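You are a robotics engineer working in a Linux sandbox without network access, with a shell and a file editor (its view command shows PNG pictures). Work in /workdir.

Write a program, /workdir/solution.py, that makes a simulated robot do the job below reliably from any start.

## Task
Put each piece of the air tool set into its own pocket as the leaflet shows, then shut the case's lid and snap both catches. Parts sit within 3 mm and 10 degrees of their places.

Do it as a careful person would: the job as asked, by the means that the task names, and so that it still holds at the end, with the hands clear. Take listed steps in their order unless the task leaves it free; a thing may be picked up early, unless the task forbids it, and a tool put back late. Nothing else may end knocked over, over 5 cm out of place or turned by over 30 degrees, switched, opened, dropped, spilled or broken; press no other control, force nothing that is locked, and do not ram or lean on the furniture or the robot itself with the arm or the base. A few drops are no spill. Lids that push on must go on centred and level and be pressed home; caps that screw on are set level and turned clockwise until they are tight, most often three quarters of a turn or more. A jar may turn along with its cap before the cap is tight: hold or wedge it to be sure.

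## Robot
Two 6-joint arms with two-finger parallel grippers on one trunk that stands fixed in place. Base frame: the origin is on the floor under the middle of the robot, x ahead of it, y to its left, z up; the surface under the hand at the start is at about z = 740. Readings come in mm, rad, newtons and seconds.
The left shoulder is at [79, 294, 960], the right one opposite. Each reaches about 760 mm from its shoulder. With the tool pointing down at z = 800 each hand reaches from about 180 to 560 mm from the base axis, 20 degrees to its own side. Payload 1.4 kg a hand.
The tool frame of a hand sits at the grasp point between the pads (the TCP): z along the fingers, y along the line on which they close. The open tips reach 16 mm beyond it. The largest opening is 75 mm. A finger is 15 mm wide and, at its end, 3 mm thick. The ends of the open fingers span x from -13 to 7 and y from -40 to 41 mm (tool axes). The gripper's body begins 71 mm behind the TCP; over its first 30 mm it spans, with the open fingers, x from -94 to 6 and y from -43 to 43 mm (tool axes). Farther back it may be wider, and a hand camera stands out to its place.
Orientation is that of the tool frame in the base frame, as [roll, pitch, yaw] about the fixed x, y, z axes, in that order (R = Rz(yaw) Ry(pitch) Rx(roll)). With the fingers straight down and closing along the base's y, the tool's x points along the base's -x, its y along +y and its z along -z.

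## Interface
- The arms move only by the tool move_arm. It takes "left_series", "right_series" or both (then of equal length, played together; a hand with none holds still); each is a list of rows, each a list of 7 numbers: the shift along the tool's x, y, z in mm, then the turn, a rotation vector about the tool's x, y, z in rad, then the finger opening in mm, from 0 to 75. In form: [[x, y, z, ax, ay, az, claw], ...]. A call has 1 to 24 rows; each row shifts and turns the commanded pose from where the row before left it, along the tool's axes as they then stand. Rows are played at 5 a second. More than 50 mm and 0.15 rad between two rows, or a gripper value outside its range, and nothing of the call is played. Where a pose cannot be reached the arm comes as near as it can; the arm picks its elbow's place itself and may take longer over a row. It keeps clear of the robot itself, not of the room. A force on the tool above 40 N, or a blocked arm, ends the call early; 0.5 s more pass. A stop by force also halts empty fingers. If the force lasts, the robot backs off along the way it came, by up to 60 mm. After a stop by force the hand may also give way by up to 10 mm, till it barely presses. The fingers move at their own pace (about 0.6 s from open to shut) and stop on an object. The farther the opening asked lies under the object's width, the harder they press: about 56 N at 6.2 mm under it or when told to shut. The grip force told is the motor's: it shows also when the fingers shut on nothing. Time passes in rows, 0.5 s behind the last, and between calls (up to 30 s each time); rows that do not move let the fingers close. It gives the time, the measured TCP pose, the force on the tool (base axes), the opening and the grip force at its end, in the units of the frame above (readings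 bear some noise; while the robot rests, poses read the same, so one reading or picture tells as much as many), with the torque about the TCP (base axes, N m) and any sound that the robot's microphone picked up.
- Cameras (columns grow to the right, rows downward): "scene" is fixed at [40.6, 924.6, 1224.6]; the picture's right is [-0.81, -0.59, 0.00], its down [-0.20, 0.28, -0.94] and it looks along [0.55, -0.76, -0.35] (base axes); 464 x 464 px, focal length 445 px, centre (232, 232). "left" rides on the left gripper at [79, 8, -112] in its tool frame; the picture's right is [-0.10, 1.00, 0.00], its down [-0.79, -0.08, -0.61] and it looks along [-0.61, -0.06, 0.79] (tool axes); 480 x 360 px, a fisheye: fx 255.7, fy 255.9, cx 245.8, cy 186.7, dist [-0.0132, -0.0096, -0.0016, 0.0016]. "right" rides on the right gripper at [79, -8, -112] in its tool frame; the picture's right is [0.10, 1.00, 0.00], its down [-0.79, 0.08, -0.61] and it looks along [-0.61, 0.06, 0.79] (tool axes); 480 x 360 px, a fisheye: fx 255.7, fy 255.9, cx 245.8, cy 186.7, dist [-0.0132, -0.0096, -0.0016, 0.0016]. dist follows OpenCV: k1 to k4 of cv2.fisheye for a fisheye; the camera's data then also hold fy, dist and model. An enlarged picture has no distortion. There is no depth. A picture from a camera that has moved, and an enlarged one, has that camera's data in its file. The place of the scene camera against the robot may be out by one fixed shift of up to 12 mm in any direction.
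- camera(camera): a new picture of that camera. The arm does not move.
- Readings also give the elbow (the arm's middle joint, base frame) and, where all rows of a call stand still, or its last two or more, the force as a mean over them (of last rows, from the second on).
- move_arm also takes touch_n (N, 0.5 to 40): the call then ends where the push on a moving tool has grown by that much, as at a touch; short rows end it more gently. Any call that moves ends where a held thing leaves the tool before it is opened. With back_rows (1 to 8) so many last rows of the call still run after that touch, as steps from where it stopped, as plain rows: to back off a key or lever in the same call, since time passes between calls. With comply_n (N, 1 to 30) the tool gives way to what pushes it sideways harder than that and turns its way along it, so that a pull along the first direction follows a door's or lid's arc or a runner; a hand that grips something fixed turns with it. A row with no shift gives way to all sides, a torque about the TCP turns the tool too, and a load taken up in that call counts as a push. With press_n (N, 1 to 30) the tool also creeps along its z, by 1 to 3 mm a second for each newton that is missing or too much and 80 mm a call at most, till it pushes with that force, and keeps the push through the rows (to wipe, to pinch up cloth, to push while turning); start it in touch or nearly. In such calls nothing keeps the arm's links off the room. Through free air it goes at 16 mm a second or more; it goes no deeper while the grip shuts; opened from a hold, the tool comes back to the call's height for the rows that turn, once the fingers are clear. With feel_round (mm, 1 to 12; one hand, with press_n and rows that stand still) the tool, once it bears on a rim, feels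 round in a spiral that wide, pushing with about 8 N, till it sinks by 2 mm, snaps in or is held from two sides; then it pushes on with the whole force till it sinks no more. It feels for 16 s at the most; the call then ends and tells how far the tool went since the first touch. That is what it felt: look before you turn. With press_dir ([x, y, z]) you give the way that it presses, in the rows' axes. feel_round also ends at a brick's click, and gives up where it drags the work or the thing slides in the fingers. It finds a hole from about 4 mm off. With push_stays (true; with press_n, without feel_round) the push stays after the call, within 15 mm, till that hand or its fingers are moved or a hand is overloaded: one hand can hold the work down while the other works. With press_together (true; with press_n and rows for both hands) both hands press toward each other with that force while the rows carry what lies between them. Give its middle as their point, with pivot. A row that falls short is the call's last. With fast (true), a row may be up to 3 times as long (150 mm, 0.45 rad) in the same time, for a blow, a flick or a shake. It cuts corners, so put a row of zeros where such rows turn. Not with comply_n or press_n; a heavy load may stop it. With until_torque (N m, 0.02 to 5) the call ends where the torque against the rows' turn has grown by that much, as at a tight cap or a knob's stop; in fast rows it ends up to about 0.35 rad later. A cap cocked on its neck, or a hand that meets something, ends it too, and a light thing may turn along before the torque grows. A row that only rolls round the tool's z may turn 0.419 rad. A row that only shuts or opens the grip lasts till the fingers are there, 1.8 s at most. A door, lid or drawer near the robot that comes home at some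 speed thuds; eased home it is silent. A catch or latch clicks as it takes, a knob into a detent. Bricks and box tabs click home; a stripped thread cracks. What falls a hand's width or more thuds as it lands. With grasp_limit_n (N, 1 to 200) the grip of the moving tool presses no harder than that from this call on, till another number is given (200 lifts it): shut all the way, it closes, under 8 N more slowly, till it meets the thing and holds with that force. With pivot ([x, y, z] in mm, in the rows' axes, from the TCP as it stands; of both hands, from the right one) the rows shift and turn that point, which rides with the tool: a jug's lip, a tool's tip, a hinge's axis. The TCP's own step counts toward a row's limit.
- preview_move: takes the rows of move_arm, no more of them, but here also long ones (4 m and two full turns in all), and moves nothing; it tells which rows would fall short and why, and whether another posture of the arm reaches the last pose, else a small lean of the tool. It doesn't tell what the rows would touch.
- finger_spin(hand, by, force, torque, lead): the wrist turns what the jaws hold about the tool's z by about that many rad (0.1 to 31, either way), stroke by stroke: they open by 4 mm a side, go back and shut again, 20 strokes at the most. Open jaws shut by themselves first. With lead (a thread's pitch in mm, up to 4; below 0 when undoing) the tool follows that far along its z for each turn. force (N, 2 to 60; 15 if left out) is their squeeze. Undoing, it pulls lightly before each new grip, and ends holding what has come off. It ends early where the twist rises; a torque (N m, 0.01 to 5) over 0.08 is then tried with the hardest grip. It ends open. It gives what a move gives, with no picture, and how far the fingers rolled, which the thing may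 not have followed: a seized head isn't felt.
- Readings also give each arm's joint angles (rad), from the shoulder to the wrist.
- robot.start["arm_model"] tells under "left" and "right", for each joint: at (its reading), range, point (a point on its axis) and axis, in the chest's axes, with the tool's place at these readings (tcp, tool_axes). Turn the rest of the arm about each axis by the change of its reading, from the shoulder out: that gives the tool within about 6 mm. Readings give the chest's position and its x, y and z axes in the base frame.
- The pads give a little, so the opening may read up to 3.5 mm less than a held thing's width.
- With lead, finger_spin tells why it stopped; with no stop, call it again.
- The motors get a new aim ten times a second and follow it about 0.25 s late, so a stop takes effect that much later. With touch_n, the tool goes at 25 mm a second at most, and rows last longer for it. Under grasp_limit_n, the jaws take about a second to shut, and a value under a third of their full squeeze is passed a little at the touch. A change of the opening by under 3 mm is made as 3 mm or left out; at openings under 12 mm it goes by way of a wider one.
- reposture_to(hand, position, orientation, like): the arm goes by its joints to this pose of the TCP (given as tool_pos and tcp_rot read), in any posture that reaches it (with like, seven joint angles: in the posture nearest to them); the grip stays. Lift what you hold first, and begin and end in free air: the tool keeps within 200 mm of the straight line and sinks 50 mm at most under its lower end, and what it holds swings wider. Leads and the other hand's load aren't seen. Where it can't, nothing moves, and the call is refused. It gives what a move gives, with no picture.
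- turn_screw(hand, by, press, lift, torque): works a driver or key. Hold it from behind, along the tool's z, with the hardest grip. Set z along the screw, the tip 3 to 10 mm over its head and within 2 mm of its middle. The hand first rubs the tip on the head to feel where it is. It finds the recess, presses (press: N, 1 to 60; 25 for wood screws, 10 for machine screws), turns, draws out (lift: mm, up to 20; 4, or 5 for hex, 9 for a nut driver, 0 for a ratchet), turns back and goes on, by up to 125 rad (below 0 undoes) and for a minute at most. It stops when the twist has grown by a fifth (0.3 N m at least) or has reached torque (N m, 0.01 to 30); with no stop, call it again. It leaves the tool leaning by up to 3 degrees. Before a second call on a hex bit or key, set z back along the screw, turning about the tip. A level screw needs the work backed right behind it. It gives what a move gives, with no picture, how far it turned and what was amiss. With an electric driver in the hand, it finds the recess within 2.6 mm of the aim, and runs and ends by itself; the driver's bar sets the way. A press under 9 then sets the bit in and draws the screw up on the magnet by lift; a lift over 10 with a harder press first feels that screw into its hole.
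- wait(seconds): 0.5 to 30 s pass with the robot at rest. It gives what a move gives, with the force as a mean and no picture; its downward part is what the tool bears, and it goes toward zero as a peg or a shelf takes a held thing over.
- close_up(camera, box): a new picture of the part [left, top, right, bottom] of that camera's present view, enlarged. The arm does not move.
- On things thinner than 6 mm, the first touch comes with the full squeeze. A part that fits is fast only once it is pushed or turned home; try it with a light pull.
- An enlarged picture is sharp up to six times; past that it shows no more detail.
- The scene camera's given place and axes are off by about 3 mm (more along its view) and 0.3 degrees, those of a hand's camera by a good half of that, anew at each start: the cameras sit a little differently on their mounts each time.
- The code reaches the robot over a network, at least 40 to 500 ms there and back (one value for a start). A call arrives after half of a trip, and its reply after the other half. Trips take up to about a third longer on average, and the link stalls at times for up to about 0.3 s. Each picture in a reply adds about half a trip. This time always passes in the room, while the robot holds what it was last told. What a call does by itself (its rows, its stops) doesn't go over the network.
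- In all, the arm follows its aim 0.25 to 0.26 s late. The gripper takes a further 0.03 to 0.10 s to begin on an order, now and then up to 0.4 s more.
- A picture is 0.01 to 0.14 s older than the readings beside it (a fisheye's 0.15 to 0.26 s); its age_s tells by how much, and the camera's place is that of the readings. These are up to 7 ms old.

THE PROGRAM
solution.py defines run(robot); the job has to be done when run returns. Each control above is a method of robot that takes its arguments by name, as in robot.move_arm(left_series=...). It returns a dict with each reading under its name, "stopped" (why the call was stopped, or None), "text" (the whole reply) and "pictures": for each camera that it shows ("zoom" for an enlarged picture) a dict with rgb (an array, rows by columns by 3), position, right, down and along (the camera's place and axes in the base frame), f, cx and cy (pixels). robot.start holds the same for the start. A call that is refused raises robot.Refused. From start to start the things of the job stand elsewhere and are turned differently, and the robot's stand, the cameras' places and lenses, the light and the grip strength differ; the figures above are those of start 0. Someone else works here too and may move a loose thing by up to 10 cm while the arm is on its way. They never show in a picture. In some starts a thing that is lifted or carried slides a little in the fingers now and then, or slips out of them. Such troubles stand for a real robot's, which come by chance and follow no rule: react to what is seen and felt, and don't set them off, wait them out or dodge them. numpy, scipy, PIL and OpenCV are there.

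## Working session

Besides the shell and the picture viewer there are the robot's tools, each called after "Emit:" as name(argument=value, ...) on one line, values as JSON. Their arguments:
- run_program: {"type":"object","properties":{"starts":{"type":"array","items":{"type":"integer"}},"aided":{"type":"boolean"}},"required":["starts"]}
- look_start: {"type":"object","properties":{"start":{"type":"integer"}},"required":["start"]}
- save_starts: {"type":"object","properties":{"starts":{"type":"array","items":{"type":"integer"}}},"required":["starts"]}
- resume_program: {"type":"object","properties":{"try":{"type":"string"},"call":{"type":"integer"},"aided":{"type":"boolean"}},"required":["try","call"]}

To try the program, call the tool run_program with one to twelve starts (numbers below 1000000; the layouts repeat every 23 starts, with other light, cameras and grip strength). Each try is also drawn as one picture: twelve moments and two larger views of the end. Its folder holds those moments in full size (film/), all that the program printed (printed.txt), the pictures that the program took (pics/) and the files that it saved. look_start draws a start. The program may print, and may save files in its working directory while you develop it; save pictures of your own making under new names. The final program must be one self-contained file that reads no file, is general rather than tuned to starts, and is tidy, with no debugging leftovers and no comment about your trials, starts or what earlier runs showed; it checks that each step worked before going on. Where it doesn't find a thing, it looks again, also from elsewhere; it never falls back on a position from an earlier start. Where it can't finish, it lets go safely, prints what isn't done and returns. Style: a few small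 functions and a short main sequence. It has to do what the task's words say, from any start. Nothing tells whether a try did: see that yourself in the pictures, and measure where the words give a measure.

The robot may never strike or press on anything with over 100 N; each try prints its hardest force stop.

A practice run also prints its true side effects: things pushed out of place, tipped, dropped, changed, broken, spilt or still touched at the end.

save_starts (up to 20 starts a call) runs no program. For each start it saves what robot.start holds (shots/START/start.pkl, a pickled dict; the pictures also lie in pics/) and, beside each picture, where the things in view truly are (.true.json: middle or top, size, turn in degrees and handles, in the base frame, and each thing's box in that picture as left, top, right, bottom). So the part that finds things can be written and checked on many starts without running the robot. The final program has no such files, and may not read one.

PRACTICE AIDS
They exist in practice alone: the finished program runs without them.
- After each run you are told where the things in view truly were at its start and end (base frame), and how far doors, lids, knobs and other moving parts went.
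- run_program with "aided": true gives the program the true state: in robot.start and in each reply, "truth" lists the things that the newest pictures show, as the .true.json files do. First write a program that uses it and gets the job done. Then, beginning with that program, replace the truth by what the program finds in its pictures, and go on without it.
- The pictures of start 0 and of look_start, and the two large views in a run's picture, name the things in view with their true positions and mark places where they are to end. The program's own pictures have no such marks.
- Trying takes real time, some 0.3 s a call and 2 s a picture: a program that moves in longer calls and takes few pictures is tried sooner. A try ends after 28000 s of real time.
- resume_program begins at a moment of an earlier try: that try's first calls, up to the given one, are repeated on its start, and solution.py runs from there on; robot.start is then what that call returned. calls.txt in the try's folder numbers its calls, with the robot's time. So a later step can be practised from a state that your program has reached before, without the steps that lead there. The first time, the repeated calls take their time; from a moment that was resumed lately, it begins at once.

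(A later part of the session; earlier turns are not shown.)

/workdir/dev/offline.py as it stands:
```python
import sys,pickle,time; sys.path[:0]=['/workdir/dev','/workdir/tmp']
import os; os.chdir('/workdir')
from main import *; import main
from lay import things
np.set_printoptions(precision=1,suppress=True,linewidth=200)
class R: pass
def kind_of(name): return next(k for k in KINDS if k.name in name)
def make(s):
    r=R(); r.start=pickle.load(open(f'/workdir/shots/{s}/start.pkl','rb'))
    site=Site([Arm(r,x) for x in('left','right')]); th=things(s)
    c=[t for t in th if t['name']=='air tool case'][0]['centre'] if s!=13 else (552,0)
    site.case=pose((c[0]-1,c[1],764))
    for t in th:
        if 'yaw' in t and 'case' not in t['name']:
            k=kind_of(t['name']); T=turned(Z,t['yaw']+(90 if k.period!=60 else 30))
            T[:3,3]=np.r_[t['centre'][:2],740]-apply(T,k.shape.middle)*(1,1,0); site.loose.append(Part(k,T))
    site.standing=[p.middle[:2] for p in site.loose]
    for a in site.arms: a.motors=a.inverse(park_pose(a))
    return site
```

```bash
cd /workdir; cat src/e_plan.py src/f_find.py src/g_grasp.py
```

```text
# ---------------------------------------------------------------- the workplace, and ways through it

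@dataclass
class Site:
    """What is known of the workplace."""
    arms: list
    case: np.ndarray = None
    drawn: float = 0        # how far the case has been slid from its place
    lid: float = LID_OPEN
    holder: Arm = None      # the arm that holds the lid
    loose: list = field(default_factory=list)
    packed: list = field(default_factory=list)
    standing: list = field(default_factory=list)    # spots where the table is known to bear

    def other(self, arm):
        return self.arms[arm is self.arms[0]]

    def free_arms(self):
        return [arm for arm in self.arms if arm is not self.holder]

    def counts(self):
        """How many of each kind are still to lie about."""
        taken = [part.kind for part in self.packed + [arm.load for arm in self.arms] if part]
        return {kind: len(kind.seats) - taken.count(kind) for kind in KINDS}

    def tab_pose(self, angle):
        """The tool pose that pinches the ends of the lid's tab, so that it can pivot between the pads."""
        shut = np.interp(self.case[0, 3], (410, 490), (-20, -50))       # steeper where the robot's body is near
        pitch = np.interp(angle, (0, 15, 70, LID_OPEN), (shut, shut - 8, -70, -78))
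        return hand(apply(self.case @ lid_frame(angle), TAB), heading(self.case), pitch) @ pose((1, 0, -11))

    def boxes(self, arm, skip=()):
        """What the arm has to keep off, as (inverse pose, middle, half size); the table comes first.

        skip may hold parts, 'lid', 'catches' and 'idle arm'.
        """
        near = arm.inverse(hand((320, 100 * arm.sign, 790), 0, -35))
        body = arm.forward(near) @ inv(arm.forward(arm.motors_for(near)))    # the robot guards it by its readings
        boxes = [(pose(), (-999, -999, 0), (1999, 999, TABLE)),
                 (body, (-200, -400, 0), (166, 400, 850)), (body, (-200, -400, 0), (30, 400, 1100)),
                 (body, (-200, 225, 0), (125, 375, 1020)), (body, (-200, -375, 0), (125, -225, 1020)),
                 (self.case, (-87, -142, -FOAM_HEIGHT), (96, 142, 0))]
        other = self.other(arm)
        if 'idle arm' not in skip or other is self.holder:
            elbow, wrist, tool = other.frames(other.inverse(self.tab_pose(self.lid)) if other is self.holder else other.q)
            boxes += [(elbow, (-60, -50, -50), (290, 50, 105)), (wrist, (-50, -45, -115), (100, 45, 45)),
                      (tool, (-100, -55, -200), (105, 55, -60)), (tool, (-60, -50, -60), (8, 50, 16))]
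        if 'lid' not in skip:
            lid = self.case @ lid_frame(self.lid)
            boxes += [(lid, LID.low, LID.high), (lid, (-199, -26, 11), (-177, 26, 19))]
        if 'catches' not in skip:
            boxes += [(self.case @ catch, *box) for catch in CATCHES
                      for box in (((-33, -16, 0), (0, 16, 24)), ((-6, -21, -9), (6, 21, 6)))]
        for part in self.loose + self.packed:
            if part not in skip:
                boxes += [(part.pose, *box) for box in part.kind.boxes]
        frames, lows, highs = map(np.array, zip(*boxes))
        return inv(frames), (lows + highs) / 2, (highs - lows) / 2


def gap_to(boxes, points, radii=0):
    """The least distance from balls to boxes; below zero where they overlap."""
    frames, middles, halves = boxes
    centre = (points.min(0) + points.max(0)) / 2
    rough = np.max(abs(frames[:, :3, :3] @ centre + frames[:, :3, 3] - middles) - halves, 1)
    least, reach = 99.0, np.max(norm(points - centre, axis=1) + radii)
    for i in np.argsort(rough):
        if rough[i] - reach < least:
            out = abs(apply(frames[i], points) - middles[i]) - halves[i]
            least = min(least, np.min(norm(np.maximum(out, 0), axis=1) + np.minimum(out.max(1), 0) - radii))
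    return least


def clearance(arm, q, boxes, gap, load=None):
    """Room round the arm and its load (points in the tool frame), with more asked for the bulky links."""
    elbow, wrist, tool = arm.frames(q)
    forearm = apply(elbow, [(x, 0, 60) for x in range(40, 250, 40)])
    room = min(gap_to(boxes, apply(tool, np.vstack(both_fingers(FINGER_SKIN, gap)))), gap_to(boxes, forearm, 48),
               gap_to(boxes, apply(tool, PALM_SKIN), 3), gap_to(boxes, apply(wrist, WRIST_SKIN), 6))
    return room if load is None else min(room, gap_to(boxes, apply(tool, load)))


def stride(a, b):
    return norm((a - b) * LEVER)


def sidestep(arm, q, toward, chance):
    """Random joint angles near a posture, mostly above it and nearer to the shoulder and to another posture."""
    T, size = arm.forward(q), chance.uniform(15, 110)
    shift = size * (0.8 * Z + 0.3 * unit(arm.base - T[:3, 3]) + chance.normal(0, 0.45, 3))
    q = arm.inverse(pose(shift) @ T @ pose(turn=chance.normal(0, size / 1500, 3)))
    return np.clip(q + (toward - q) * chance.uniform() ** 4 / 2, JOINT_RANGE[:, 0] + 0.1, JOINT_RANGE[:, 1] - 0.1)


def route(site, arm, goal, margin):
    """A free way to joint angles, or None. The room kept grows from what each end has up to the margin."""
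    boxes, chance = site.boxes(arm), np.random.default_rng(0)
    load = apply(arm.grip, arm.load.kind.skin) if arm.load else None
    room = lambda q: clearance(arm, q, boxes, max(arm.gap, arm.opening), load)
    ends = [(q, room(q) - 1) for q in (arm.q, goal)]
    safe = lambda q: room(q) >= min(margin, *(spare + margin / 250 * stride(q, end) for end, spare in ends))
    free = lambda a, b: all(map(safe, chance.permutation(np.linspace(a, b, int(stride(a, b) / margin) + 3))))
    trees, way = ([[arm.q]], [[goal]]), [arm.q, goal]
    for count in range(0 if free(*way) else 500):
        tree, other = trees[count % 2], trees[1 - count % 2]
        branch = tree[int(len(tree) * chance.uniform() ** 0.7)]
        q = sidestep(arm, branch[-1], other[0][0], chance)
        if free(branch[-1], q):
            tree.append(branch + [q])
            nearest = sorted(other, key=lambda twig: stride(twig[-1], q) + chance.uniform(0, 200))[0]
            if free(q, nearest[-1]):
                way = (tree[-1] + nearest[::-1])[::-1 if count % 2 else 1]
                break
        way = None
    for skip in (3, 2, 1, 1) if way else ():
        for i in range(len(way) - skip - 2, -1, -1):
            if i + skip + 1 < len(way) and free(way[i], way[i + skip + 1]):
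                del way[i + 1:i + skip + 1]
    return way and way[1:]


def check(stopped):
    if stopped:
        raise Trouble(f'an arm was stopped: {stopped}')


def park_pose(arm):
    return hand((190, 500 * arm.sign, 1000), 50 * arm.sign, -12)


def park(site, arm):
    if arm is not site.holder and distance(arm.tool, park_pose(arm)) > 60:
        travel(site, arm, park_pose(arm), park_other=False)


def travel(site, arm, T, park_other=True):
    """Take the tool to a pose through free air, with the other arm out of the way."""
    if park_other:
        park(site, site.other(arm))
    for margin, pace in ((25, 35), (10, 15)):
        path = route(site, arm, arm.inverse(T), margin)
        if path:
            check(arm.follow(path, pace, still=1))
            arm.command = arm.command + 0.25 * (arm.q - path[-1])       # the command is never read, only inferred
            return
    raise Trouble(f'no free way for the {arm.side} arm')


def viewpoint(arm, point, yaw, pitch, range_):
    """A tool pose from which the camera sees a point at that range, clear of the fingers."""
    T = hand((0, 0, 0), yaw, pitch)
    return pose(point - apply(T, arm.mount[:3, 3] + range_ * unit(np.array([-0.3, 0, 1])))) @ T


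def can_stand(site, arm, T, margin=30):
    q = arm.inverse(T)
    return arm.room(q) > 0.06 and clearance(arm, q, site.boxes(arm, ['idle arm']), 75) > margin


def stand(site, arm, point, yaw, pitch, range_, margin=30):
    """A viewpoint as near to the one asked for as the arm can take."""
    straight = azimuth(arm, point)
    for share, lean, more in itertools.product((1, 0.7, 0.4, 0), (0, 8, 16, 30), (0, 60)):
        T = viewpoint(arm, point, straight + (yaw - straight) * share, pitch - lean, range_ + more)
        if can_stand(site, arm, T, margin):
            return T
    raise Trouble(f'the {arm.side} hand finds no place to look from')


def azimuth(arm, point):
    return np.degrees(np.arctan2(point[1] - arm.base[1], point[0] - arm.base[0]))


# ---------------------------------------------------------------- finding the case and calibrating on it

def search_case(site):
    """Look for the case from where the hands are, then from other places."""
    for spot in (None, (450, 0), (450, 200), (450, -200)):
        for arm in site.arms:
            if spot:
                arm.follow([arm.inverse(hand((300, spot[1] / 2 + 220 * arm.sign, 1040), -25 * arm.sign, -15))])
            view = arm.look()
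            rough = spot_case(view, pose((480, 0, TABLE + FOAM_HEIGHT)), (220, 280), range(-24, 25, 4),
                              (0.88, 0.94, 1, 1.06, 1.12))
            case, met = fit_case(view, rough, (12, 8, 5, 3, 2, 1.5, 1))
            if met > 0.7:
                return levelled(case)
    raise Trouble('the case was not found')


def relocate_case(site, arm):
    """Look at the case from above and note where it now stands."""
    for turn, pitch, range_ in ((0, -10, 360), (30, -20, 420), (-20, 0, 320)):
        middle = site.case[:3, 3]
        travel(site, arm, stand(site, arm, middle, azimuth(arm, middle) + turn * arm.sign, pitch, range_))
        for radius, reach in ((165, 15), (300, 130)):
            view = arm.look(middle, radius)
            rough = spot_case(view, site.case, (reach, reach), range(-reach // 12 * 3, reach // 4 + 3, 3), [1])
            view.screens += [(part.kind.shape, rough @ part.seat) for part in site.packed]
            case, met = fit_case(view, rough, (6, 4, 2, 1, 0.7))
            if met > (0.65 if site.lid else 0.35):
                site.case = levelled(case)
                for part in site.packed:
                    part.pose = site.case @ part.seat
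                return
    raise Trouble('the case was not found again')


def levelled(case):
    return pose((*case[:2, 3], TABLE + FOAM_HEIGHT)) @ turned(Z, heading(case))


def solve_errors(site, sightings):
    """Fit both arms' errors and the case's place to sightings: (arm, its bent angles, its camera in the case).

    Gives the sightings that agree with the fit.
    """
    spread = np.tile(np.r_[np.radians([2] * 6), 1.2, 1.2, 3, np.radians([0.25] * 3)], 2)
    first = site.case

    def misses(x):
        site.arms[0].errors, site.arms[1].errors = (x[:24] * spread).reshape(2, 12)
        site.case = first @ pose((x[24], x[25], 0), Z * x[26] / 100)
        steps = [twist(inv(arm.forward(bent + arm.errors[:6])) @ site.case @ camera @ inv(arm.mount))
                 for arm, bent, camera in sightings]
        return np.r_[np.ravel(np.array(steps) * (2, 2, 2, 450, 450, 450)), x[:24], x[24:] / 30]

    start = np.r_[np.ravel([arm.errors for arm in site.arms]) / spread, 0, 0, 0]
    left = misses(least_squares(misses, start, loss='soft_l1', f_scale=2, max_nfev=15).x)
    return [sighting for sighting, miss in zip(sightings, left[:-27].reshape(-1, 6)) if norm(miss) < 15]


def calibrate(site):
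    """Learn where the hands and cameras truly are, from views of the case in many postures."""
    sightings = []
    for arm in site.arms:
        seen = len(sightings)
        for turn, pitch, range_, aside in ((0, -10, 360, 0), (50, -15, 300, 40), (75, 5, 260, -40), (15, -40, 330, -70),
                                           (0, 10, 230, 80), (-45, 0, 250, -50), (-70, -15, 300, 60),
                                           (-20, -35, 250, 0), (25, -15, 210, -60), (0, -25, 440, 0)):
            middle = apply(site.case, (-20, aside * arm.sign, 0))
            stands = (viewpoint(arm, middle, azimuth(arm, middle) + turn * arm.sign * share, pitch - lean, range_)
                      for share in (1, 0.7, 0.4) for lean in (0, 15, 30))
            T = next((T for T in stands if can_stand(site, arm, T, 45)), None)
            if T is None:
                continue
            travel(site, arm, T)
            view = arm.look(site.case[:3, 3], 165)
            rough = spot_case(view, site.case, (50, 50), (-6, -3, 0, 3, 6), (0.94, 1, 1.06))
            case, met = fit_case(view, rough, (8, 5, 3, 2, 1, 0.7))
            if met > 0.7:
                sightings.append((arm, arm.bent, inv(case) @ view.camera))
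                solve_errors(site, sightings)
        if len(sightings) - seen < 4:
            raise Trouble(f'the {arm.side} hand could not be calibrated')
    solve_errors(site, solve_errors(site, sightings))


# ---------------------------------------------------------------- finding the parts

def look_at_table(site, arm, point, radius):
    view = arm.look(np.asarray(point, float), radius)
    view.screens.append((TRAY, site.case))
    return view


def note_parts(site, parts):
    """Enter newly seen parts in place of the older entries that they supersede."""
    older = [old for old in site.loose if not any(overlap(old, new) for new in parts)]
    for kind, count in site.counts().items():
        seen = [part for part in parts if part.kind is kind]
        others = sorted((part for part in older if part.kind is kind),
                        key=lambda old: -min([norm(old.middle - new.middle) for new in seen], default=0))
        older = [part for part in older if part not in others[max(count - len(seen), 0):]]
    site.loose = older + parts
    site.standing += [part.middle[:2] for part in parts]


def table_looks(site, arm, aside):
    """Pictures of an arm's side of the table; aside shifts the places looked from."""
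    for x, pitch, range_ in ((300, 0, 390), (505, -15, 400), (710, -30, 430)):
        travel(site, arm, stand(site, arm, np.array([x, (330 + aside) * arm.sign, TABLE]), 0, pitch, range_))
        for y in (110, 330, 550):
            centre = np.array([x, y * arm.sign, TABLE + 10])
            yield look_at_table(site, arm, centre, 160), centre, 165


def survey(site, aside=0):
    looks = [look for arm in site.arms for look in table_looks(site, arm, aside)]
    note_parts(site, recognise(looks, site.counts()))


def look_behind(site, arm):
    """Note the parts behind the case, while the lid is down."""
    looks = []
    for y in (90, -90):
        centre = apply(site.case, (200, y, -14))
        travel(site, arm, stand(site, arm, centre, azimuth(arm, centre), -25, 300))
        looks.append((look_at_table(site, arm, centre, 130), centre, 135))
        looks[-1][0].screens.append((LID, site.case @ lid_frame(site.lid)))
    note_parts(site, recognise(looks, site.counts()))


def look_again(site, arm, part):
    """A close look at a loose part and its neighbours. Gives whether it still lies about where it did."""
    kind, radius = part.kind, part.kind.radius + 45
    view = look_at_table(site, arm, part.middle, radius)
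    T, met = track(view, kind, part.pose)
    seen = recognise([(view, part.middle, radius)], site.counts())
    there = [other for other in seen if overlap(other, part)]
    if there and there[0].kind is kind:
        turn = heading(inv(there[0].pose) @ part.pose)
        T = there[0].pose @ turned(Z, round(turn / kind.period) * kind.period if kind.period else turn)
    elif there or met < 0.6:
        site.loose.remove(part)
        note_parts(site, recognise([(look_at_table(site, arm, part.middle, 170), part.middle, 170)], site.counts()))
        return False
    part.pose = raised(T, TABLE - T[2, 3])
    note_parts(site, [part] + [other for other in seen if other not in there])
    return True

# ---------------------------------------------------------------- planning a grasp

PINCH = np.array([-2.5, 0, 11])     # the spot between the fingertips that a part is held by, in the tool frame
PITCH_COSTS = {0: 0, -15: 0.3, -28: 1, 15: 1.2, -37: 2, -44: 3, 25: 3, -50: 4, 32: 5, -55: 6, -60: 8, -65: 11}
EASY = 9                            # the highest cost of a transfer that is fine enough for a pocket


@dataclass(eq=False)
class Grasp:
    arm: Arm
    hold: np.ndarray    # the tool's pose in the part's frame
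    width: float
    opening: float
    lift: float         # how far above it the fingertips are well clear of the part


def strain(arm, T):
    """How awkward it is for an arm to go down to a pose; infinite where it cannot."""
    q = arm.inverse(T)
    room = arm.room(q)
    if room > 0.03:
        room = min(room, arm.room(arm.inverse(raised(T, 40))))
    if room <= 0.03:
        return np.inf
    return 0.15 / room + 4 * max(0.9 - q[2], 0) + 0.3 * (abs(q[5]) + abs(q[4] - np.pi / 2))


def grasps(arms, part):
    """The (cost, grasp) within reach for a part where it lies, the easiest first."""
    heights, options = apply(part.pose, part.kind.shape.points)[:, 2], []
    for (frame, width, opening, cost), (pitch, extra) in itertools.product(part.kind.grips, PITCH_COSTS.items()):
        jaws = part.pose @ frame
        for flip in (90, -90) if abs(jaws[2, 0]) < 0.5 else ():
            T = hand(jaws[:3, 3], heading(jaws) + flip, pitch) @ pose(-PINCH)
            tips = max(jaws[2, 3], heights.min() + 3)
            T = raised(T, tips - apply(T, FINGER[0])[:, 2].min())
            options += [(cost + extra + 6 * abs(jaws[2, 0]) + strain(arm, T),
                         Grasp(arm, inv(part.pose) @ T, width, opening, heights.max() - tips + 22)) for arm in arms]
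    return sorted((option for option in options if option[0] < np.inf), key=lambda option: option[0])


def can_lower(site, part, grasp, place, margin):
    """Whether the hand is clear of everything on its way down to the part at a place."""
    arm, T, boxes = grasp.arm, place @ grasp.hold, site.boxes(grasp.arm, [part, 'idle arm'])
    return all(clearance(arm, arm.inverse(raised(T, up)), boxes, grasp.opening) > need
               for up, need in ((0, margin), (12, margin + 2), (grasp.lift, margin + 6)))


def can_take(site, part, grasp, margin=2):
    fingers = apply(grasp.hold, np.vstack(both_fingers(FINGER_SKIN, grasp.opening)))
    return part.kind.shape.apart(fingers) > 2 and can_lower(site, part, grasp, part.pose, margin)


def best_place(site, part, grasp, places, limit=np.inf, suits=lambda place: True):
    """The easiest (cost, place) under the limit at which a grasp can put a part down, or None."""
    options = [(extra + 1.5 * strain(grasp.arm, place @ grasp.hold), place) for extra, place in places]
    options = sorted((option for option in options if option[0] < limit), key=lambda option: option[0])
    return next((o for o in options if can_lower(site, part, grasp, o[1], 0.5) and suits(o[1])), None)


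def best_transfer(site, part, arms, choose, limit=np.inf):
    """The easiest grasp for which choose(grasp, limit) finds a place, or None."""
    best = None
    for cost, grasp in grasps(arms, part):
        option = cost + 0.5 < limit and can_take(site, part, grasp) and choose(grasp, limit - cost)
        if option:
            best, limit = grasp, cost + option[0] - 0.5
    return best


def lowest_tip(T, gap):
    return apply(T, np.vstack(both_fingers(FINGER[0], gap)))[:, 2].min()


def pocket_places(site, part, grasp):
    """The poses of a part as deep in a free pocket of its kind as the fingers can take it."""
    kind = part.kind
    seat = next(s for s in kind.seats if not any(p.kind is kind and distance(p.seat, s) < 9 for p in site.packed))
    tips = lowest_tip(grasp.hold, grasp.opening)
    seat = raised(site.case @ seat, max(kind.depth + 0.8 - tips, 0))
    return [(0, seat @ turned(Z, yaw)) for yaw in np.arange(0, 360, kind.period or 20) if tips > 3.8]


def pocket_chooser(site, part):
    """For best_transfer: puts the part into its pocket."""
    return lambda grasp, limit: best_place(site, part, grasp, pocket_places(site, part, grasp), limit)


def table_places(site, part, arm):
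    """The poses of a part on free spots of the table near an arm."""
    boxes = tuple(column[1:] for column in site.boxes(arm, [part, 'idle arm']))
    bearing = np.vstack([apply(site.case, TRAY.points)[:, :2], *site.standing])
    low, high = bearing.min(0) + max(part.kind.radius - 35, 0), bearing.max(0)
    spots = [np.array([x, y * arm.sign, TABLE]) for x in np.arange(max(low[0], 280), 570, 45) for y in range(30, 520, 55)
             if x < high[0] and low[1] < y * arm.sign < high[1]]
    rooms = [gap_to(boxes, spot[None] + Z * 10, part.kind.radius) for spot in spots]
    costs = [norm(spot - part.middle) / 200 + 60 / room if room > 20 else np.inf for spot, room in zip(spots, rooms)]
    return [(costs[i], pose(spots[i]) @ turned(Z, yaw) @ pose(part.kind.shape.middle * (-1, -1, 0)))
            for i in np.argsort(costs)[:6] if costs[i] < np.inf for yaw in range(0, 360, 30)]


def table_chooser(site, part, fussy=True):
    """For best_transfer: puts the part on the table; if fussy, only where it is easily packed from."""
    places = {arm: table_places(site, part, arm) for arm in site.arms}
    later = replace(site, lid=LID_OPEN, holder=None, loose=[other for other in site.loose if other is not part])
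    known = {}

    def suits(place):
        moved = Part(part.kind, place)
        key = (*moved.middle.round(), round(heading(place)) % (part.kind.period or 1))
        if key not in known:
            known[key] = not fussy or best_transfer(later, moved, site.arms, pocket_chooser(later, moved), EASY - 2)
        return known[key]

    return lambda grasp, limit: best_place(site, part, grasp, places[grasp.arm], limit, suits)
```

```bash
cd /workdir; cat src/h_handle.py src/j_main.py
```

```text
# ---------------------------------------------------------------- picking up and putting down

def see_load(arm, border=12, noise=1.0):
    """Measure how the part lies in the jaws; a shift in the picture of less than noise is ignored. Gives the view."""
    part, tool = arm.load, arm.tool
    view = arm.look(apply(tool @ arm.grip, part.kind.shape.middle), part.kind.radius + border)
    bare = View(view.picture, view.camera, view.screens[:1])
    slack, across = (0.7, 3, 3, 2, 0.3, 4 if part.kind.period else 0.1), heading(inv(arm.grip) @ turned(Z, 90))
    turns = [(0, 0, 0)] + [axis * angle for axis in (Y, Z) for angle in (-0.2, 0.2, -0.4, 0.4)]
    best = (None, 0)
    for shift, turn in itertools.product((0 * X, -5 * X, 5 * X, 5 * Z), turns):
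        guess = tool @ pose(PINCH + shift, turn) @ pose(-PINCH) @ arm.grip
        found = fit(bare, part.kind.shape, guess, slack, (3, 2, 1.2, 0.8, 0.5), across)
        best = max(best, found, key=lambda entry: entry[1])
        if best[1] > 0.75:
            break
    if best[1] > 0.5:
        old, new = (apply(T, part.kind.skin) - view.eye for T in (tool @ arm.grip, best[0]))
        if np.mean(norm(np.cross(unit(old), new), axis=1)) > noise:
            arm.grip = inv(tool) @ best[0]
    part.pose = tool @ arm.grip
    view.screens[1] = (part.kind.shape, part.pose)
    return view


def pick(site, part, grasp):
    """From above a part, take it and lift it clear."""
    arm = grasp.arm
    arm.opening = grasp.opening
    arm.line(raised(part.pose @ grasp.hold, grasp.lift - 8), 10, still=1)
    seen, met = track(look_at_table(site, arm, part.middle, part.kind.radius + 20), part.kind, part.pose)
    T = (seen if met > 0.55 else part.pose) @ grasp.hold
    if arm.lower(T, touch_n=18):
        arm.line(raised(T, grasp.lift))
        raise Trouble(f'the fingers met something on their way to the {part.kind.name}')
    arm.jaws(0, grasp_limit_n=40)
    if not -4 < arm.gap - grasp.width < 8:
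        arm.jaws(grasp.opening)
        arm.line(raised(T, grasp.lift))
        raise Trouble(f'the jaws missed the {part.kind.name}')
    site.loose.remove(part)
    arm.load, arm.grasp = part, replace(grasp, width=arm.gap)
    arm.grip = pose((inv(arm.tool) @ T)[:3, 3] * (1, 0, 1)) @ inv(grasp.hold)
    arm.line(raised(T, 18), 6, still=1)
    see_load(arm, noise=0)


def fetch(site, part, grasp):
    """Look at a part from close by and pick it up. Gives False where it lies so that the grasp no longer suits."""
    arm = grasp.arm
    for _ in range(2):
        arm.opening = min(grasp.opening + 15, 75)
        travel(site, arm, raised(part.pose @ grasp.hold, grasp.lift))
        if not (look_again(site, arm, part) and strain(arm, part.pose @ grasp.hold) < np.inf
                and can_take(site, part, grasp, -3)):
            return False
        if distance(arm.tool, raised(part.pose @ grasp.hold, grasp.lift)) < 20:
            break
    pick(site, part, grasp)
    return True


def release(arm):
    """Open the jaws and draw the hand up. Gives the part."""
    part, arm.load = arm.load, None
    arm.jaws(min(arm.grasp.width + 9, arm.grasp.opening))
    arm.line(raised(arm.tool, arm.grasp.lift + 5), 8, still=1)
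    return part


def set_down(site, arm, place):
    """Stand the load on the table."""
    travel(site, arm, raised(place @ inv(arm.grip), 20))
    see_load(arm)
    arm.line(raised(place @ inv(arm.grip), -2), 2.5, still=1)
    site.loose.append(Part(release(arm).kind, place))


def sight_case(site, view):
    """The case's pose as the arm that took the picture has to aim at it."""
    view.screens += [(part.kind.shape, part.pose) for part in site.packed]
    case, met = fit_case(view, site.case, (5, 3, 2, 1, 0.7, 0.5))
    if met < 0.6 or distance(case, site.case) > 12:
        raise Trouble('the case is not where it was')
    return case


def press_in(site, arm, place):
    """Look how far the load has sunk, and press on while it gives. Gives the eye, the case and the load's height in it."""
    shape, last = arm.load.kind.shape, 0
    while True:
        view = arm.look(apply(site.case @ place, shape.middle), arm.load.kind.radius + 50)
        case = sight_case(site, view)
        height = (inv(case) @ arm.tool @ arm.grip)[2, 3]
        if not place[2, 3] + 1.5 < height < last - 1.3:
            return view.eye, case, height
        arm.line(raised(arm.tool, max(place[2, 3] - height - 2, -10)), 2, still=1)
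        last = height


def insert(site, arm, place):
    """Set the load into its pocket. Each miss tells how far the joints' friction and the eye for depth mislead."""
    kind, place, bias = arm.load.kind, inv(site.case) @ place, np.zeros(6)
    depth = -place[2, 3]
    enough = max(0.7 * depth, 3 + kind.radius / 70)     # a long part can sink some way with one end on the rim
    travel(site, arm, raised(site.case @ place @ inv(arm.grip), depth + 15))
    for attempt in range(14):
        aim = sight_case(site, see_load(arm, 50)) @ place @ pose(bias[:3], bias[3:]) @ inv(arm.grip)
        arm.follow([arm.inverse(raised(aim, depth + up)) for up in (9, -min(depth + 3, 7))], 2, still=1)
        eye, case, height = press_in(site, arm, place)
        if height < 0.1 * attempt - enough:
            break
        if height > -2.3:
            foot = arm.tool @ arm.grip
            arm.grip = inv(arm.tool) @ pose((foot[:3, 3] - eye) * 0.6 * np.clip(height, -1.3, 2.5)
                                            / (eye - foot[:3, 3])[2]) @ foot
        bias -= 0.4 * np.clip(twist(inv(case @ place) @ arm.tool @ arm.grip), -2.5, 2.5) * (1, 1, 0, 0, 0, 1)
        arm.line(raised(arm.tool, 16 - min(height, 0)), 6, still=1)
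    else:
        raise Trouble(f'the {kind.name} does not go into its pocket')
    for _ in range(4):
        tips = lowest_tip(inv(case) @ arm.tool, arm.gap)
        if tips < 0:        # fingers that open inside a pocket wedge in it
            arm.line(raised(arm.tool, 1.5 - tips), 1.5, still=1)
    part = release(arm)
    part.seat = raised(place, depth - kind.depth)
    part.pose = site.case @ part.seat
    site.packed.append(part)


def is_seated(site, arm, part):
    """Whether a packed part shows where it belongs, from where the hand is."""
    view = arm.look(part.middle, part.kind.radius + 50)
    case = sight_case(site, view)
    view.screens = [screen for screen in view.screens if screen[1] is not part.pose] + [(TRAY, case)]
    slack = (1, 1, 0.005, 0.01, 0.01, 1 if part.kind.period else 0.01)
    seen, met = fit(view, part.kind.shape, case @ part.seat, slack, (2, 1.2, 0.8, 0.5))
    return met > 0.6 and distance(seen, case @ part.seat) < 2.2

# ---------------------------------------------------------------- the job

def to_pocket(site, part):
    return best_transfer(site, part, site.free_arms(), pocket_chooser(site, part), EASY)


def to_table(site, part, fussy):
    return best_transfer(site, part, site.free_arms(), table_chooser(site, part, fussy))


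def put_away(site, arm, for_pocket):
    """Put the load into its pocket if that is wanted and can be done, else on the table."""
    part, grasp = arm.load, replace(arm.grasp, hold=inv(arm.grip))
    option = for_pocket and pocket_chooser(site, part)(grasp, np.inf)
    if option:
        insert(site, arm, option[1])
        arm.jaws(75)
        return is_seated(site, arm, part)
    option = table_chooser(site, part)(grasp, np.inf) or table_chooser(site, part, False)(grasp, np.inf)
    if not option:
        raise Trouble(f'no place to put the {part.kind.name} down')
    set_down(site, arm, option[1])


def within_reach(site, part):
    return any(can_take(site, part, grasp) for _, grasp in grasps(site.free_arms(), part))


def fetch_from_behind(site, part):
    """With the lid lowered by one hand, let the other bring out the part and all others that the lid is in the way of."""
    holders = sorted(site.arms, key=lambda arm: lid_strain(site, arm))
    for (angle, way), fussy, holder in itertools.product(((15, 0), (2, 0), (2, 20), (2, 35)), (True, False), holders):
        trial = replace(site, case=site.case @ pose(X * -way), lid=angle, holder=holder)
        if can_draw(site, holder, way) and to_table(trial, part, fussy):
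            blocked = [part] + [other for other in site.loose if other is not part and not within_reach(site, other)]
            take_lid(site, holder)
            swing_lid(site, angle)
            if way:
                draw_case(site, way)
            for other in blocked * 2:
                grasp = other in site.loose and to_table(site, other, fussy)
                if grasp and fetch(site, other, grasp):
                    put_away(site, grasp.arm, False)
            open_lid(site)
            return relocate_case(site, holder)
    raise Trouble(f'no way to get at the {part.kind.name}')


def peek(site):
    take_lid(site, min(site.arms, key=lambda arm: lid_strain(site, arm)))
    swing_lid(site, 15)
    look_behind(site, site.other(site.holder))
    open_lid(site)


def search(site, kind):
    for step in (lambda: survey(site, -150), lambda: peek(site), lambda: survey(site, 100), lambda: survey(site)):
        step()
        if any(part.kind is kind for part in site.loose):
            return
    raise RuntimeError(f'the {kind.name} was not found')


def advance(site, kind):
    """Bring a part of the kind into its pocket, or one step nearer to it."""
    parts = [part for part in site.loose if part.kind is kind]
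    if not parts:
        return search(site, kind)
    for way, part in itertools.product(('pocket', 'good spot', 'any spot'), parts):
        grasp = to_pocket(site, part) if way == 'pocket' else to_table(site, part, way == 'good spot')
        if grasp:
            return fetch(site, part, grasp) and put_away(site, grasp.arm, way == 'pocket')
    fetch_from_behind(site, parts[0])


def pack(site, kind):
    for _ in range(6 * len(kind.seats)):
        if site.counts()[kind]:
            advance(site, kind)
    if site.counts()[kind]:
        raise Trouble(f'the {kind.name} cannot be brought to its pocket')


def recover(site):
    """Get the hands clear and empty, and the case's place known."""
    for arm in site.free_arms():
        if arm.tool[2, 3] < TABLE + 120:
            arm.line(raised(arm.tool, 50), 8)
    if not site.holder:
        relocate_case(site, min(site.arms, key=lambda arm: distance(arm.tool, site.case)))
    for arm in site.arms:
        if arm.load:
            put_away(site, arm, False)
    if site.holder:
        open_lid(site)


def insist(site, step, *args):
    """Do a step, trying again after trouble."""
    for attempt in range(6):
        try:
            if attempt:
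                recover(site)
            return step(site, *args)
        except Trouble as trouble:
            print(f'Setback: {trouble}.')
    raise Trouble('too many setbacks')


def run(robot):
    site = Site([Arm(robot, side) for side in ('left', 'right')])
    site.case = search_case(site)
    calibrate(site)
    survey(site)
    for kind in KINDS:
        insist(site, pack, kind)
    insist(site, shut_lid)
    for arm, catch in zip(site.arms, CATCHES):
        insist(site, snap, arm, catch)
    for arm in site.arms:
        park(site, arm)
```

```bash
cd /workdir; cat src/i_lid.py; cat dev/t_full.py; cat dev/hook.py; cat dev/fake.py
```

```text
# ---------------------------------------------------------------- the lid and its catches

def lid_strain(site, arm):
    """How awkward it is for an arm to swing the lid by its tab; infinite where it cannot."""
    room = min(arm.room(arm.inverse(site.tab_pose(angle))) for angle in np.linspace(0, LID_OPEN, 10))
    return 1 / room if room > 0.02 else np.inf


def take_lid(site, arm):
    arm.opening = 75
    relocate_case(site, arm)
    T = site.tab_pose(site.lid)
    travel(site, arm, T @ pose(Z * -35))
    arm.line(T, 6)
    arm.jaws(0, grasp_limit_n=10)
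    if abs(arm.gap - TAB_WIDTH) > 4:
        arm.jaws(75)
        arm.line(T @ pose(Z * -35), 8)
        raise Trouble('the jaws missed the tab of the lid')
    site.holder = arm


def swing_lid(site, angle, pace=12):
    arm, angles = site.holder, np.linspace(site.lid, angle, 15)
    park(site, site.other(arm))
    stopped = arm.follow([arm.inverse(site.tab_pose(a)) for a in angles[1:]], pace, still=1)
    site.lid = max(min(angles, key=lambda a: distance(site.tab_pose(a), arm.tool)) if stopped else angle, 0)
    check(stopped)


def draw_case(site, way):
    """Slide the case toward the robot by the tab of its lowered lid."""
    site.case = site.case @ pose(X * -way)
    for part in site.packed:
        part.pose = site.case @ part.seat
    site.drawn += way
    check(site.holder.line(site.tab_pose(site.lid), 4, still=1))


def can_draw(site, arm, way):
    """Whether an arm can still work the lid with the case drawn that far, and nothing lies in the way."""
    trial = replace(site, case=site.case @ pose(X * -way))
    tray = Shape((BLACK, TRAY.points))
    return (site.drawn + way <= 40 and lid_strain(trial, arm) < np.inf and
            all(tray.apart(apply(inv(trial.case) @ part.pose, part.kind.skin)) > 4 for part in site.loose if way))


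def leave_lid(site):
    arm, site.holder = site.holder, None
    arm.jaws(75)
    arm.line(arm.tool @ pose(Z * -35) if site.lid else pose((-10, 0, 45)) @ arm.tool, 8)


def open_lid(site):
    swing_lid(site, LID_OPEN)
    leave_lid(site)


def shut_lid(site):
    take_lid(site, min(site.arms, key=lambda arm: lid_strain(site, arm)))
    swing_lid(site, 8)
    swing_lid(site, -2.5, 2.5)
    leave_lid(site)


def snap(site, arm, catch):
    """Push a catch's lever up and home with the flat of the shut fingers."""
    relocate_case(site, arm)
    fingers = turned(Y, -np.interp(site.case[0, 3], (410, 460), (28, 38))) @ hand((0, 0, 0), -90 * arm.sign)
    at = lambda x, z: site.case @ catch @ pose((x, 0, z)) @ fingers @ pose((1, 0, -16))
    arm.jaws(0)
    travel(site, arm, at(-45, 40))
    arm.lower(at(-45, 7))
    arm.follow([arm.inverse(at(x, z)) for x, z in ((-28, 8), (-17, 14), (-4, 21))], 4, still=2)
    for x in range(-4, 12, 4):
        if not arm.clicked:
            arm.run([arm.command + arm.inverse(at(x + 4, 21)) - arm.inverse(at(x, 21))], still=2)
    snapped = arm.clicked
    arm.line(at(-30, 55), 8)
    arm.opening = 75
    if not snapped:
        raise Trouble('a catch did not click')
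from hook import *
run=wrap(main.run)
"""dev-only logging round main"""
import sys,pickle,time,traceback; sys.path.insert(0,'/workdir/dev')
import numpy as np, main
from numpy.linalg import inv,norm
np.set_printoptions(precision=1,suppress=True,linewidth=200)
LOG=[]; F=None; STATE={}
def say(*a,show=False):
    global F
    if F is None: F=open('notes.txt','w')
    s=' '.join(f'{v:.2f}' if isinstance(v,(float,np.floating)) else str(v) for v in a)
    F.write(f"[{STATE.get('n',0)}] {s}\n"); F.flush()
    if show: print(s)
class Spy:
    def __init__(s,robot): s._r=robot; s.start=robot.start; s.Refused=robot.Refused; STATE.update(n=0,pic=0,last=robot.start); LOG.append(dict(kind='start',start=robot.start))
    def __getattr__(s,name):
        f=getattr(s._r,name)
        def g(**kw):
            r=f(**kw); STATE['n']+=1
            if r.get('pictures'): STATE['pic']+=1
            if name in('move_arm','reposture_to','wait'):
                STATE['last']=r
                LOG.append(dict(kind='move',n=STATE['n'],kw=kw,r={k:v for k,v in r.items() if k!='pictures'}))
                extra=[l for l in r['text'].split('\n') if not l.startswith(('time','left_','right_','chest','left joints','right joints'))]
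                if extra or r['stopped']: say('   reply:',r['stopped'],extra)
            if r.get('truth'): STATE['truth']=r['truth']
            return r
        return g
_look=main.Arm.look
def look(self,*a,**k):
    v=_look(self,*a,**k); v.pic=STATE['pic']
    LOG.append(dict(kind='look',n=STATE['n'],pic=v.pic,side=self.side,camera=v.camera,tool=self.tool,gap=self.gap,motors=self.motors,command=self.command,play=self.play,errors=self.errors,
        picture={k:x for k,x in v.picture.items() if k!='rgb'},truth=STATE.get('truth'),tag=STATE.get('tag') or sys._getframe(1).f_code.co_name,load=(self.load.kind.name,self.grip) if self.load else None))
    return v
main.Arm.look=look
def scene(robot,box=None):
    r=robot.camera(camera='scene') if box is None else robot.close_up(camera='scene',box=box)
    return r['pictures']['scene' if box is None else 'zoom']
def scene_at(robot,point,radius):
    if 'scene' not in STATE: STATE['scene']=robot.start.get('pictures',{}).get('scene') or scene(robot)
    p=STATE['scene']; v=main.View(p,main.camera_pose(p)); c=v.project(np.array(point,float)); h=max(20,p['f']*radius/np.linalg.norm(point-v.eye))
    c=np.clip(c,h,464-h); return scene(robot,[int(x) for x in np.r_[c-h,c+h]])
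def wrap(fn):
    def run(robot):
        t=time.time()
        try: fn(Spy(robot))
        except Exception: s=traceback.format_exc(); say(s); print(s.strip().split("\n")[-1][:200])
        finally:
            pickle.dump(LOG,open('log.pkl','wb')); say('real',time.time()-t,'cpu',time.process_time(),'calls',STATE['n'],'pics',STATE['pic'],show=True)
    return run

import copy,os,glob
def checkpoint(site,name):
    robots=[a.robot for a in site.arms]
    for a in site.arms: a.robot=None
    pickle.dump((site,STATE['n']),open(f'ck_{name}.pkl','wb'))
    for a,r in zip(site.arms,robots): a.robot=r
    say('checkpoint',name,STATE['n'])
def restore(robot,run,name):
    site,n=pickle.load(open(sorted(glob.glob(f'/workdir/runs/{run}*/ck_{name}.pkl'),key=len)[0],'rb')); STATE['n']=n
    for a in site.arms: a.robot=robot
    for p in site.loose+site.packed+[a.load for a in site.arms if a.load]: p.kind=next(k for k in main.KINDS if k.name==p.kind.name)
    return site

def trace(name,fmt,before=None):
    if not hasattr(main,name): return
    f=getattr(main,name)
    def g(*a,**k):
        if before: before(*a,**k)
        r=f(*a,**k)
        if fmt: fmt(r,*a,**k)
        return r
    setattr(main,name,g)
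deg=np.degrees
def tw(T): t=main.twist(T); return np.r_[t[:3],deg(t[3:])]
def truth(name,near=None):
    ts=[t for t in STATE.get('truth') or [] if name in t['name']]
    return min(ts,key=lambda t:0 if near is None else norm(np.array(t['centre'])-near)) if ts else None
def true_in_case(part):
    c=truth('air tool case') or STATE.get('truecase'); STATE['truecase']=c; t=truth(part.kind.name,part.middle)
    if not(c and t): return ''
    return f"TRUE {np.array(t['centre'])-c['centre']-[0,0,12]} yaw {t['yaw']+90:.0f} tilt {t['tilt']} case {c['centre'][:2]} {c['yaw']}"
_fit=main.fit
def fit(view,shape,guess,*a,**k):
    T,m=_fit(view,shape,guess,*a,**k); name=next((x.name for x in main.KINDS if x.shape is shape),'case' if shape is None else 'other')
    LOG.append(dict(kind='fit',n=STATE['n'],pic=STATE['pic'],name=name,T=T,guess=guess,met=m,caller=sys._getframe(1).f_code.co_name)); STATE['met']=float(m); STATE['fits']=STATE.get('fits',[])+[m]; return T,m
main.fit=fit
def _b(arm,*a,**k):
    STATE['fits']=[]
    if k.get('noise')==0: STATE['nom']=arm.grip
trace('see_load',lambda r,arm,*a,**k: say('  load pic',STATE['pic'],'met',float(max(STATE['fits'])),'n',len(STATE['fits']),'gap',arm.gap,'grip',tw(arm.grip@STATE.get('hold',np.eye(4)))),_b)
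def _sp(r,site,view):
    arm=next((a for a in site.arms if a.load),None)
    if not arm or 'place' not in STATE: return
    place=STATE['place']; P=inv(r)@arm.tool@arm.grip; m=tw(inv(place)@P)
    say('    case met',STATE['met'],'miss',m,'z',P[2,3],'znom',(inv(r)@arm.tool@STATE['nom'])[2,3],'mid',main.apply(P,arm.load.kind.shape.middle),true_in_case(arm.load)[:48])
trace('sight_case',_sp)
def _ins(site,arm,place): STATE['place']=inv(site.case)@place; T=place@inv(arm.grip); say(' INSERT yaw',round(main.heading(T@main.turned(main.Z,180))),'pitch',round(main.tilt(T))-180,'q',arm.inverse(T).round(2).tolist(),'z',STATE['place'][2,3])
trace('insert',None,_ins)
trace('set_down',None,lambda site,grasp,place: say(' SET DOWN',place[:2,3],main.heading(place)))
def _pick(site,part,grasp):
    STATE['hold']=grasp.hold; T=part.pose@grasp.hold
    say('PICK',part.kind.name,grasp.arm.side,part.middle,'z0',part.pose[2,3]-740,'yaw',round(main.heading(T@main.turned(main.Z,180))),'pitch',round(main.tilt(T))-180,'w',grasp.width,'t',STATE['last'].get('time'))
trace('pick',None,_pick)
trace('look_again',lambda r,site,arm,part: say('  again pic',STATE['pic'],part.kind.name,r and (part.middle-STATE['was'][0],round(main.heading(part.pose)-STATE['was'][1]))),lambda site,arm,part: STATE.update(was=(part.middle,main.heading(part.pose))))

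def _seat(r,site,arm,part):
    f=LOG[-1]; say('  SEATED' if r else '  NOT SEATED','pic',STATE['pic'],part.kind.name,'met',float(f['met']),tw(inv(f['guess'])@f['T'])[[0,1,5]],'mid',main.apply(part.seat,part.kind.shape.middle),true_in_case(part)[:48])
trace('is_seated',_seat)
trace('survey',lambda r,site,*a,**k: say('SURVEY pic',STATE['pic'],a,k,'missing',[(x.name,n-sum(p.kind is x for p in site.loose)) for x,n in site.counts().items() if n>sum(p.kind is x for p in site.loose)]))
trace('relocate_case',lambda r,site,arm: say('RELOCATE pic',STATE['pic'],arm.side,'met',STATE['met'],site.case[:2,3],main.heading(site.case)))
trace('swing_lid',None,lambda site,a,*_: say('SWING',site.holder.side,site.lid,a,'gap',site.holder.gap))
trace('snap',lambda r,*a: say('SNAPPED'))
def _ck(name):
    def f(site,*a,**k):
        STATE['site']=site; checkpoint(site,str(STATE['n']))
    return f
trace('advance',None,_ck('a')); trace('recover',None,_ck('r')); trace('shut_lid',None,_ck('s'))
main.print=lambda *a: say('>>',*a,show=True)
"""offline: run the planning logic with a perfect robot"""
from offline import *
OUT=[]
def run_(self,commands,still=0,**o):
    if commands: self.motors=self.command=commands[-1]; self.play=np.zeros(6)
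    self.clicked=True; self.gap=max(self.opening,getattr(self,'w',0)) if self.opening==0 else self.opening
Arm.run=run_
main.see_load=lambda arm,b=0,noise=0: setattr(arm.load,'pose',arm.tool@arm.grip)
main.look_again=lambda site,arm,part: True; main.track=lambda v,k,T,*a:(T,1)
def sp(site,arm): main.see_load(arm); return site.case
class V:
    eye=np.zeros(3)
main.look_at_table=lambda *a: V(); main.fit=lambda v,s,T,*a,**k:(T,1); Arm.look=lambda *a,**k:V(); main.sight_case=lambda site,v: site.case
def follow(self,path,pace=35,**o):
    assert self.room(path[-1])>-0.02,(self.side,path[-1])
    self.run([self.motors_for(path[-1])])
    for _ in range(3): self.motors=self.motors+path[-1]-self.q
Arm.follow=follow
_pick=main.pick
def pick(site,part,g): g.arm.w=g.width; OUT.append(f'{part.kind.name[:3]}:{g.arm.side[0]}{round(tilt(part.pose@g.hold))-180}'); return _pick(site,part,g)
main.pick=pick
_sd=main.set_down
main.is_seated=lambda *a: True; main.relocate_case=lambda *a: None
_tl=main.take_lid
def tl(site,arm): arm.w=50; OUT.append('LID'+arm.side[0]); _tl(site,arm)
main.take_lid=tl
_sw=main.swing_lid
def sw(site,a,*b): OUT.append(f'({a:.0f})'); _sw(site,a,*b)
main.swing_lid=sw
def sd(site,g,place): OUT[-1]+=f'>({place[0,3]:.0f},{place[1,3]:.0f})'; return _sd(site,g,place)
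main.set_down=sd
_dc=main.draw_case
def dc(site,way): OUT.append(f'DRAW{way}'); _dc(site,way)
main.draw_case=dc
_route=main.route; RT=[]
def route(site,arm,goal,margin):
    t=time.time(); r=_route(site,arm,goal,margin); t=time.time()-t
    if r: RT.append((t,sum(stride(a,b) for a,b in zip([arm.q]+r,r)),stride(arm.q,goal)))
    else: OUT.append(f'[no{margin} {t:.0f}s]')
    return r
main.route=route
if __name__=='__main__':
  for s in map(int,sys.argv[1:]):
    site=make(s); OUT.clear(); t=time.time()
    for kind in KINDS:
        for _ in range(8):
            if not site.counts()[kind]: break
            try: main.advance(site,kind)
            except Trouble as e: OUT.append(f'!!{e}'); break
        if any(a.load for a in site.arms): break
    try:
        main.shut_lid(site); [main.snap(site,a,c) for a,c in zip(site.arms,CATCHES)]
    except Trouble as e: OUT.append(f'!!{e}')
    print(s,round(time.time()-t),'route',np.sum(RT,0).round(),*OUT,flush=True); RT.clear()
```

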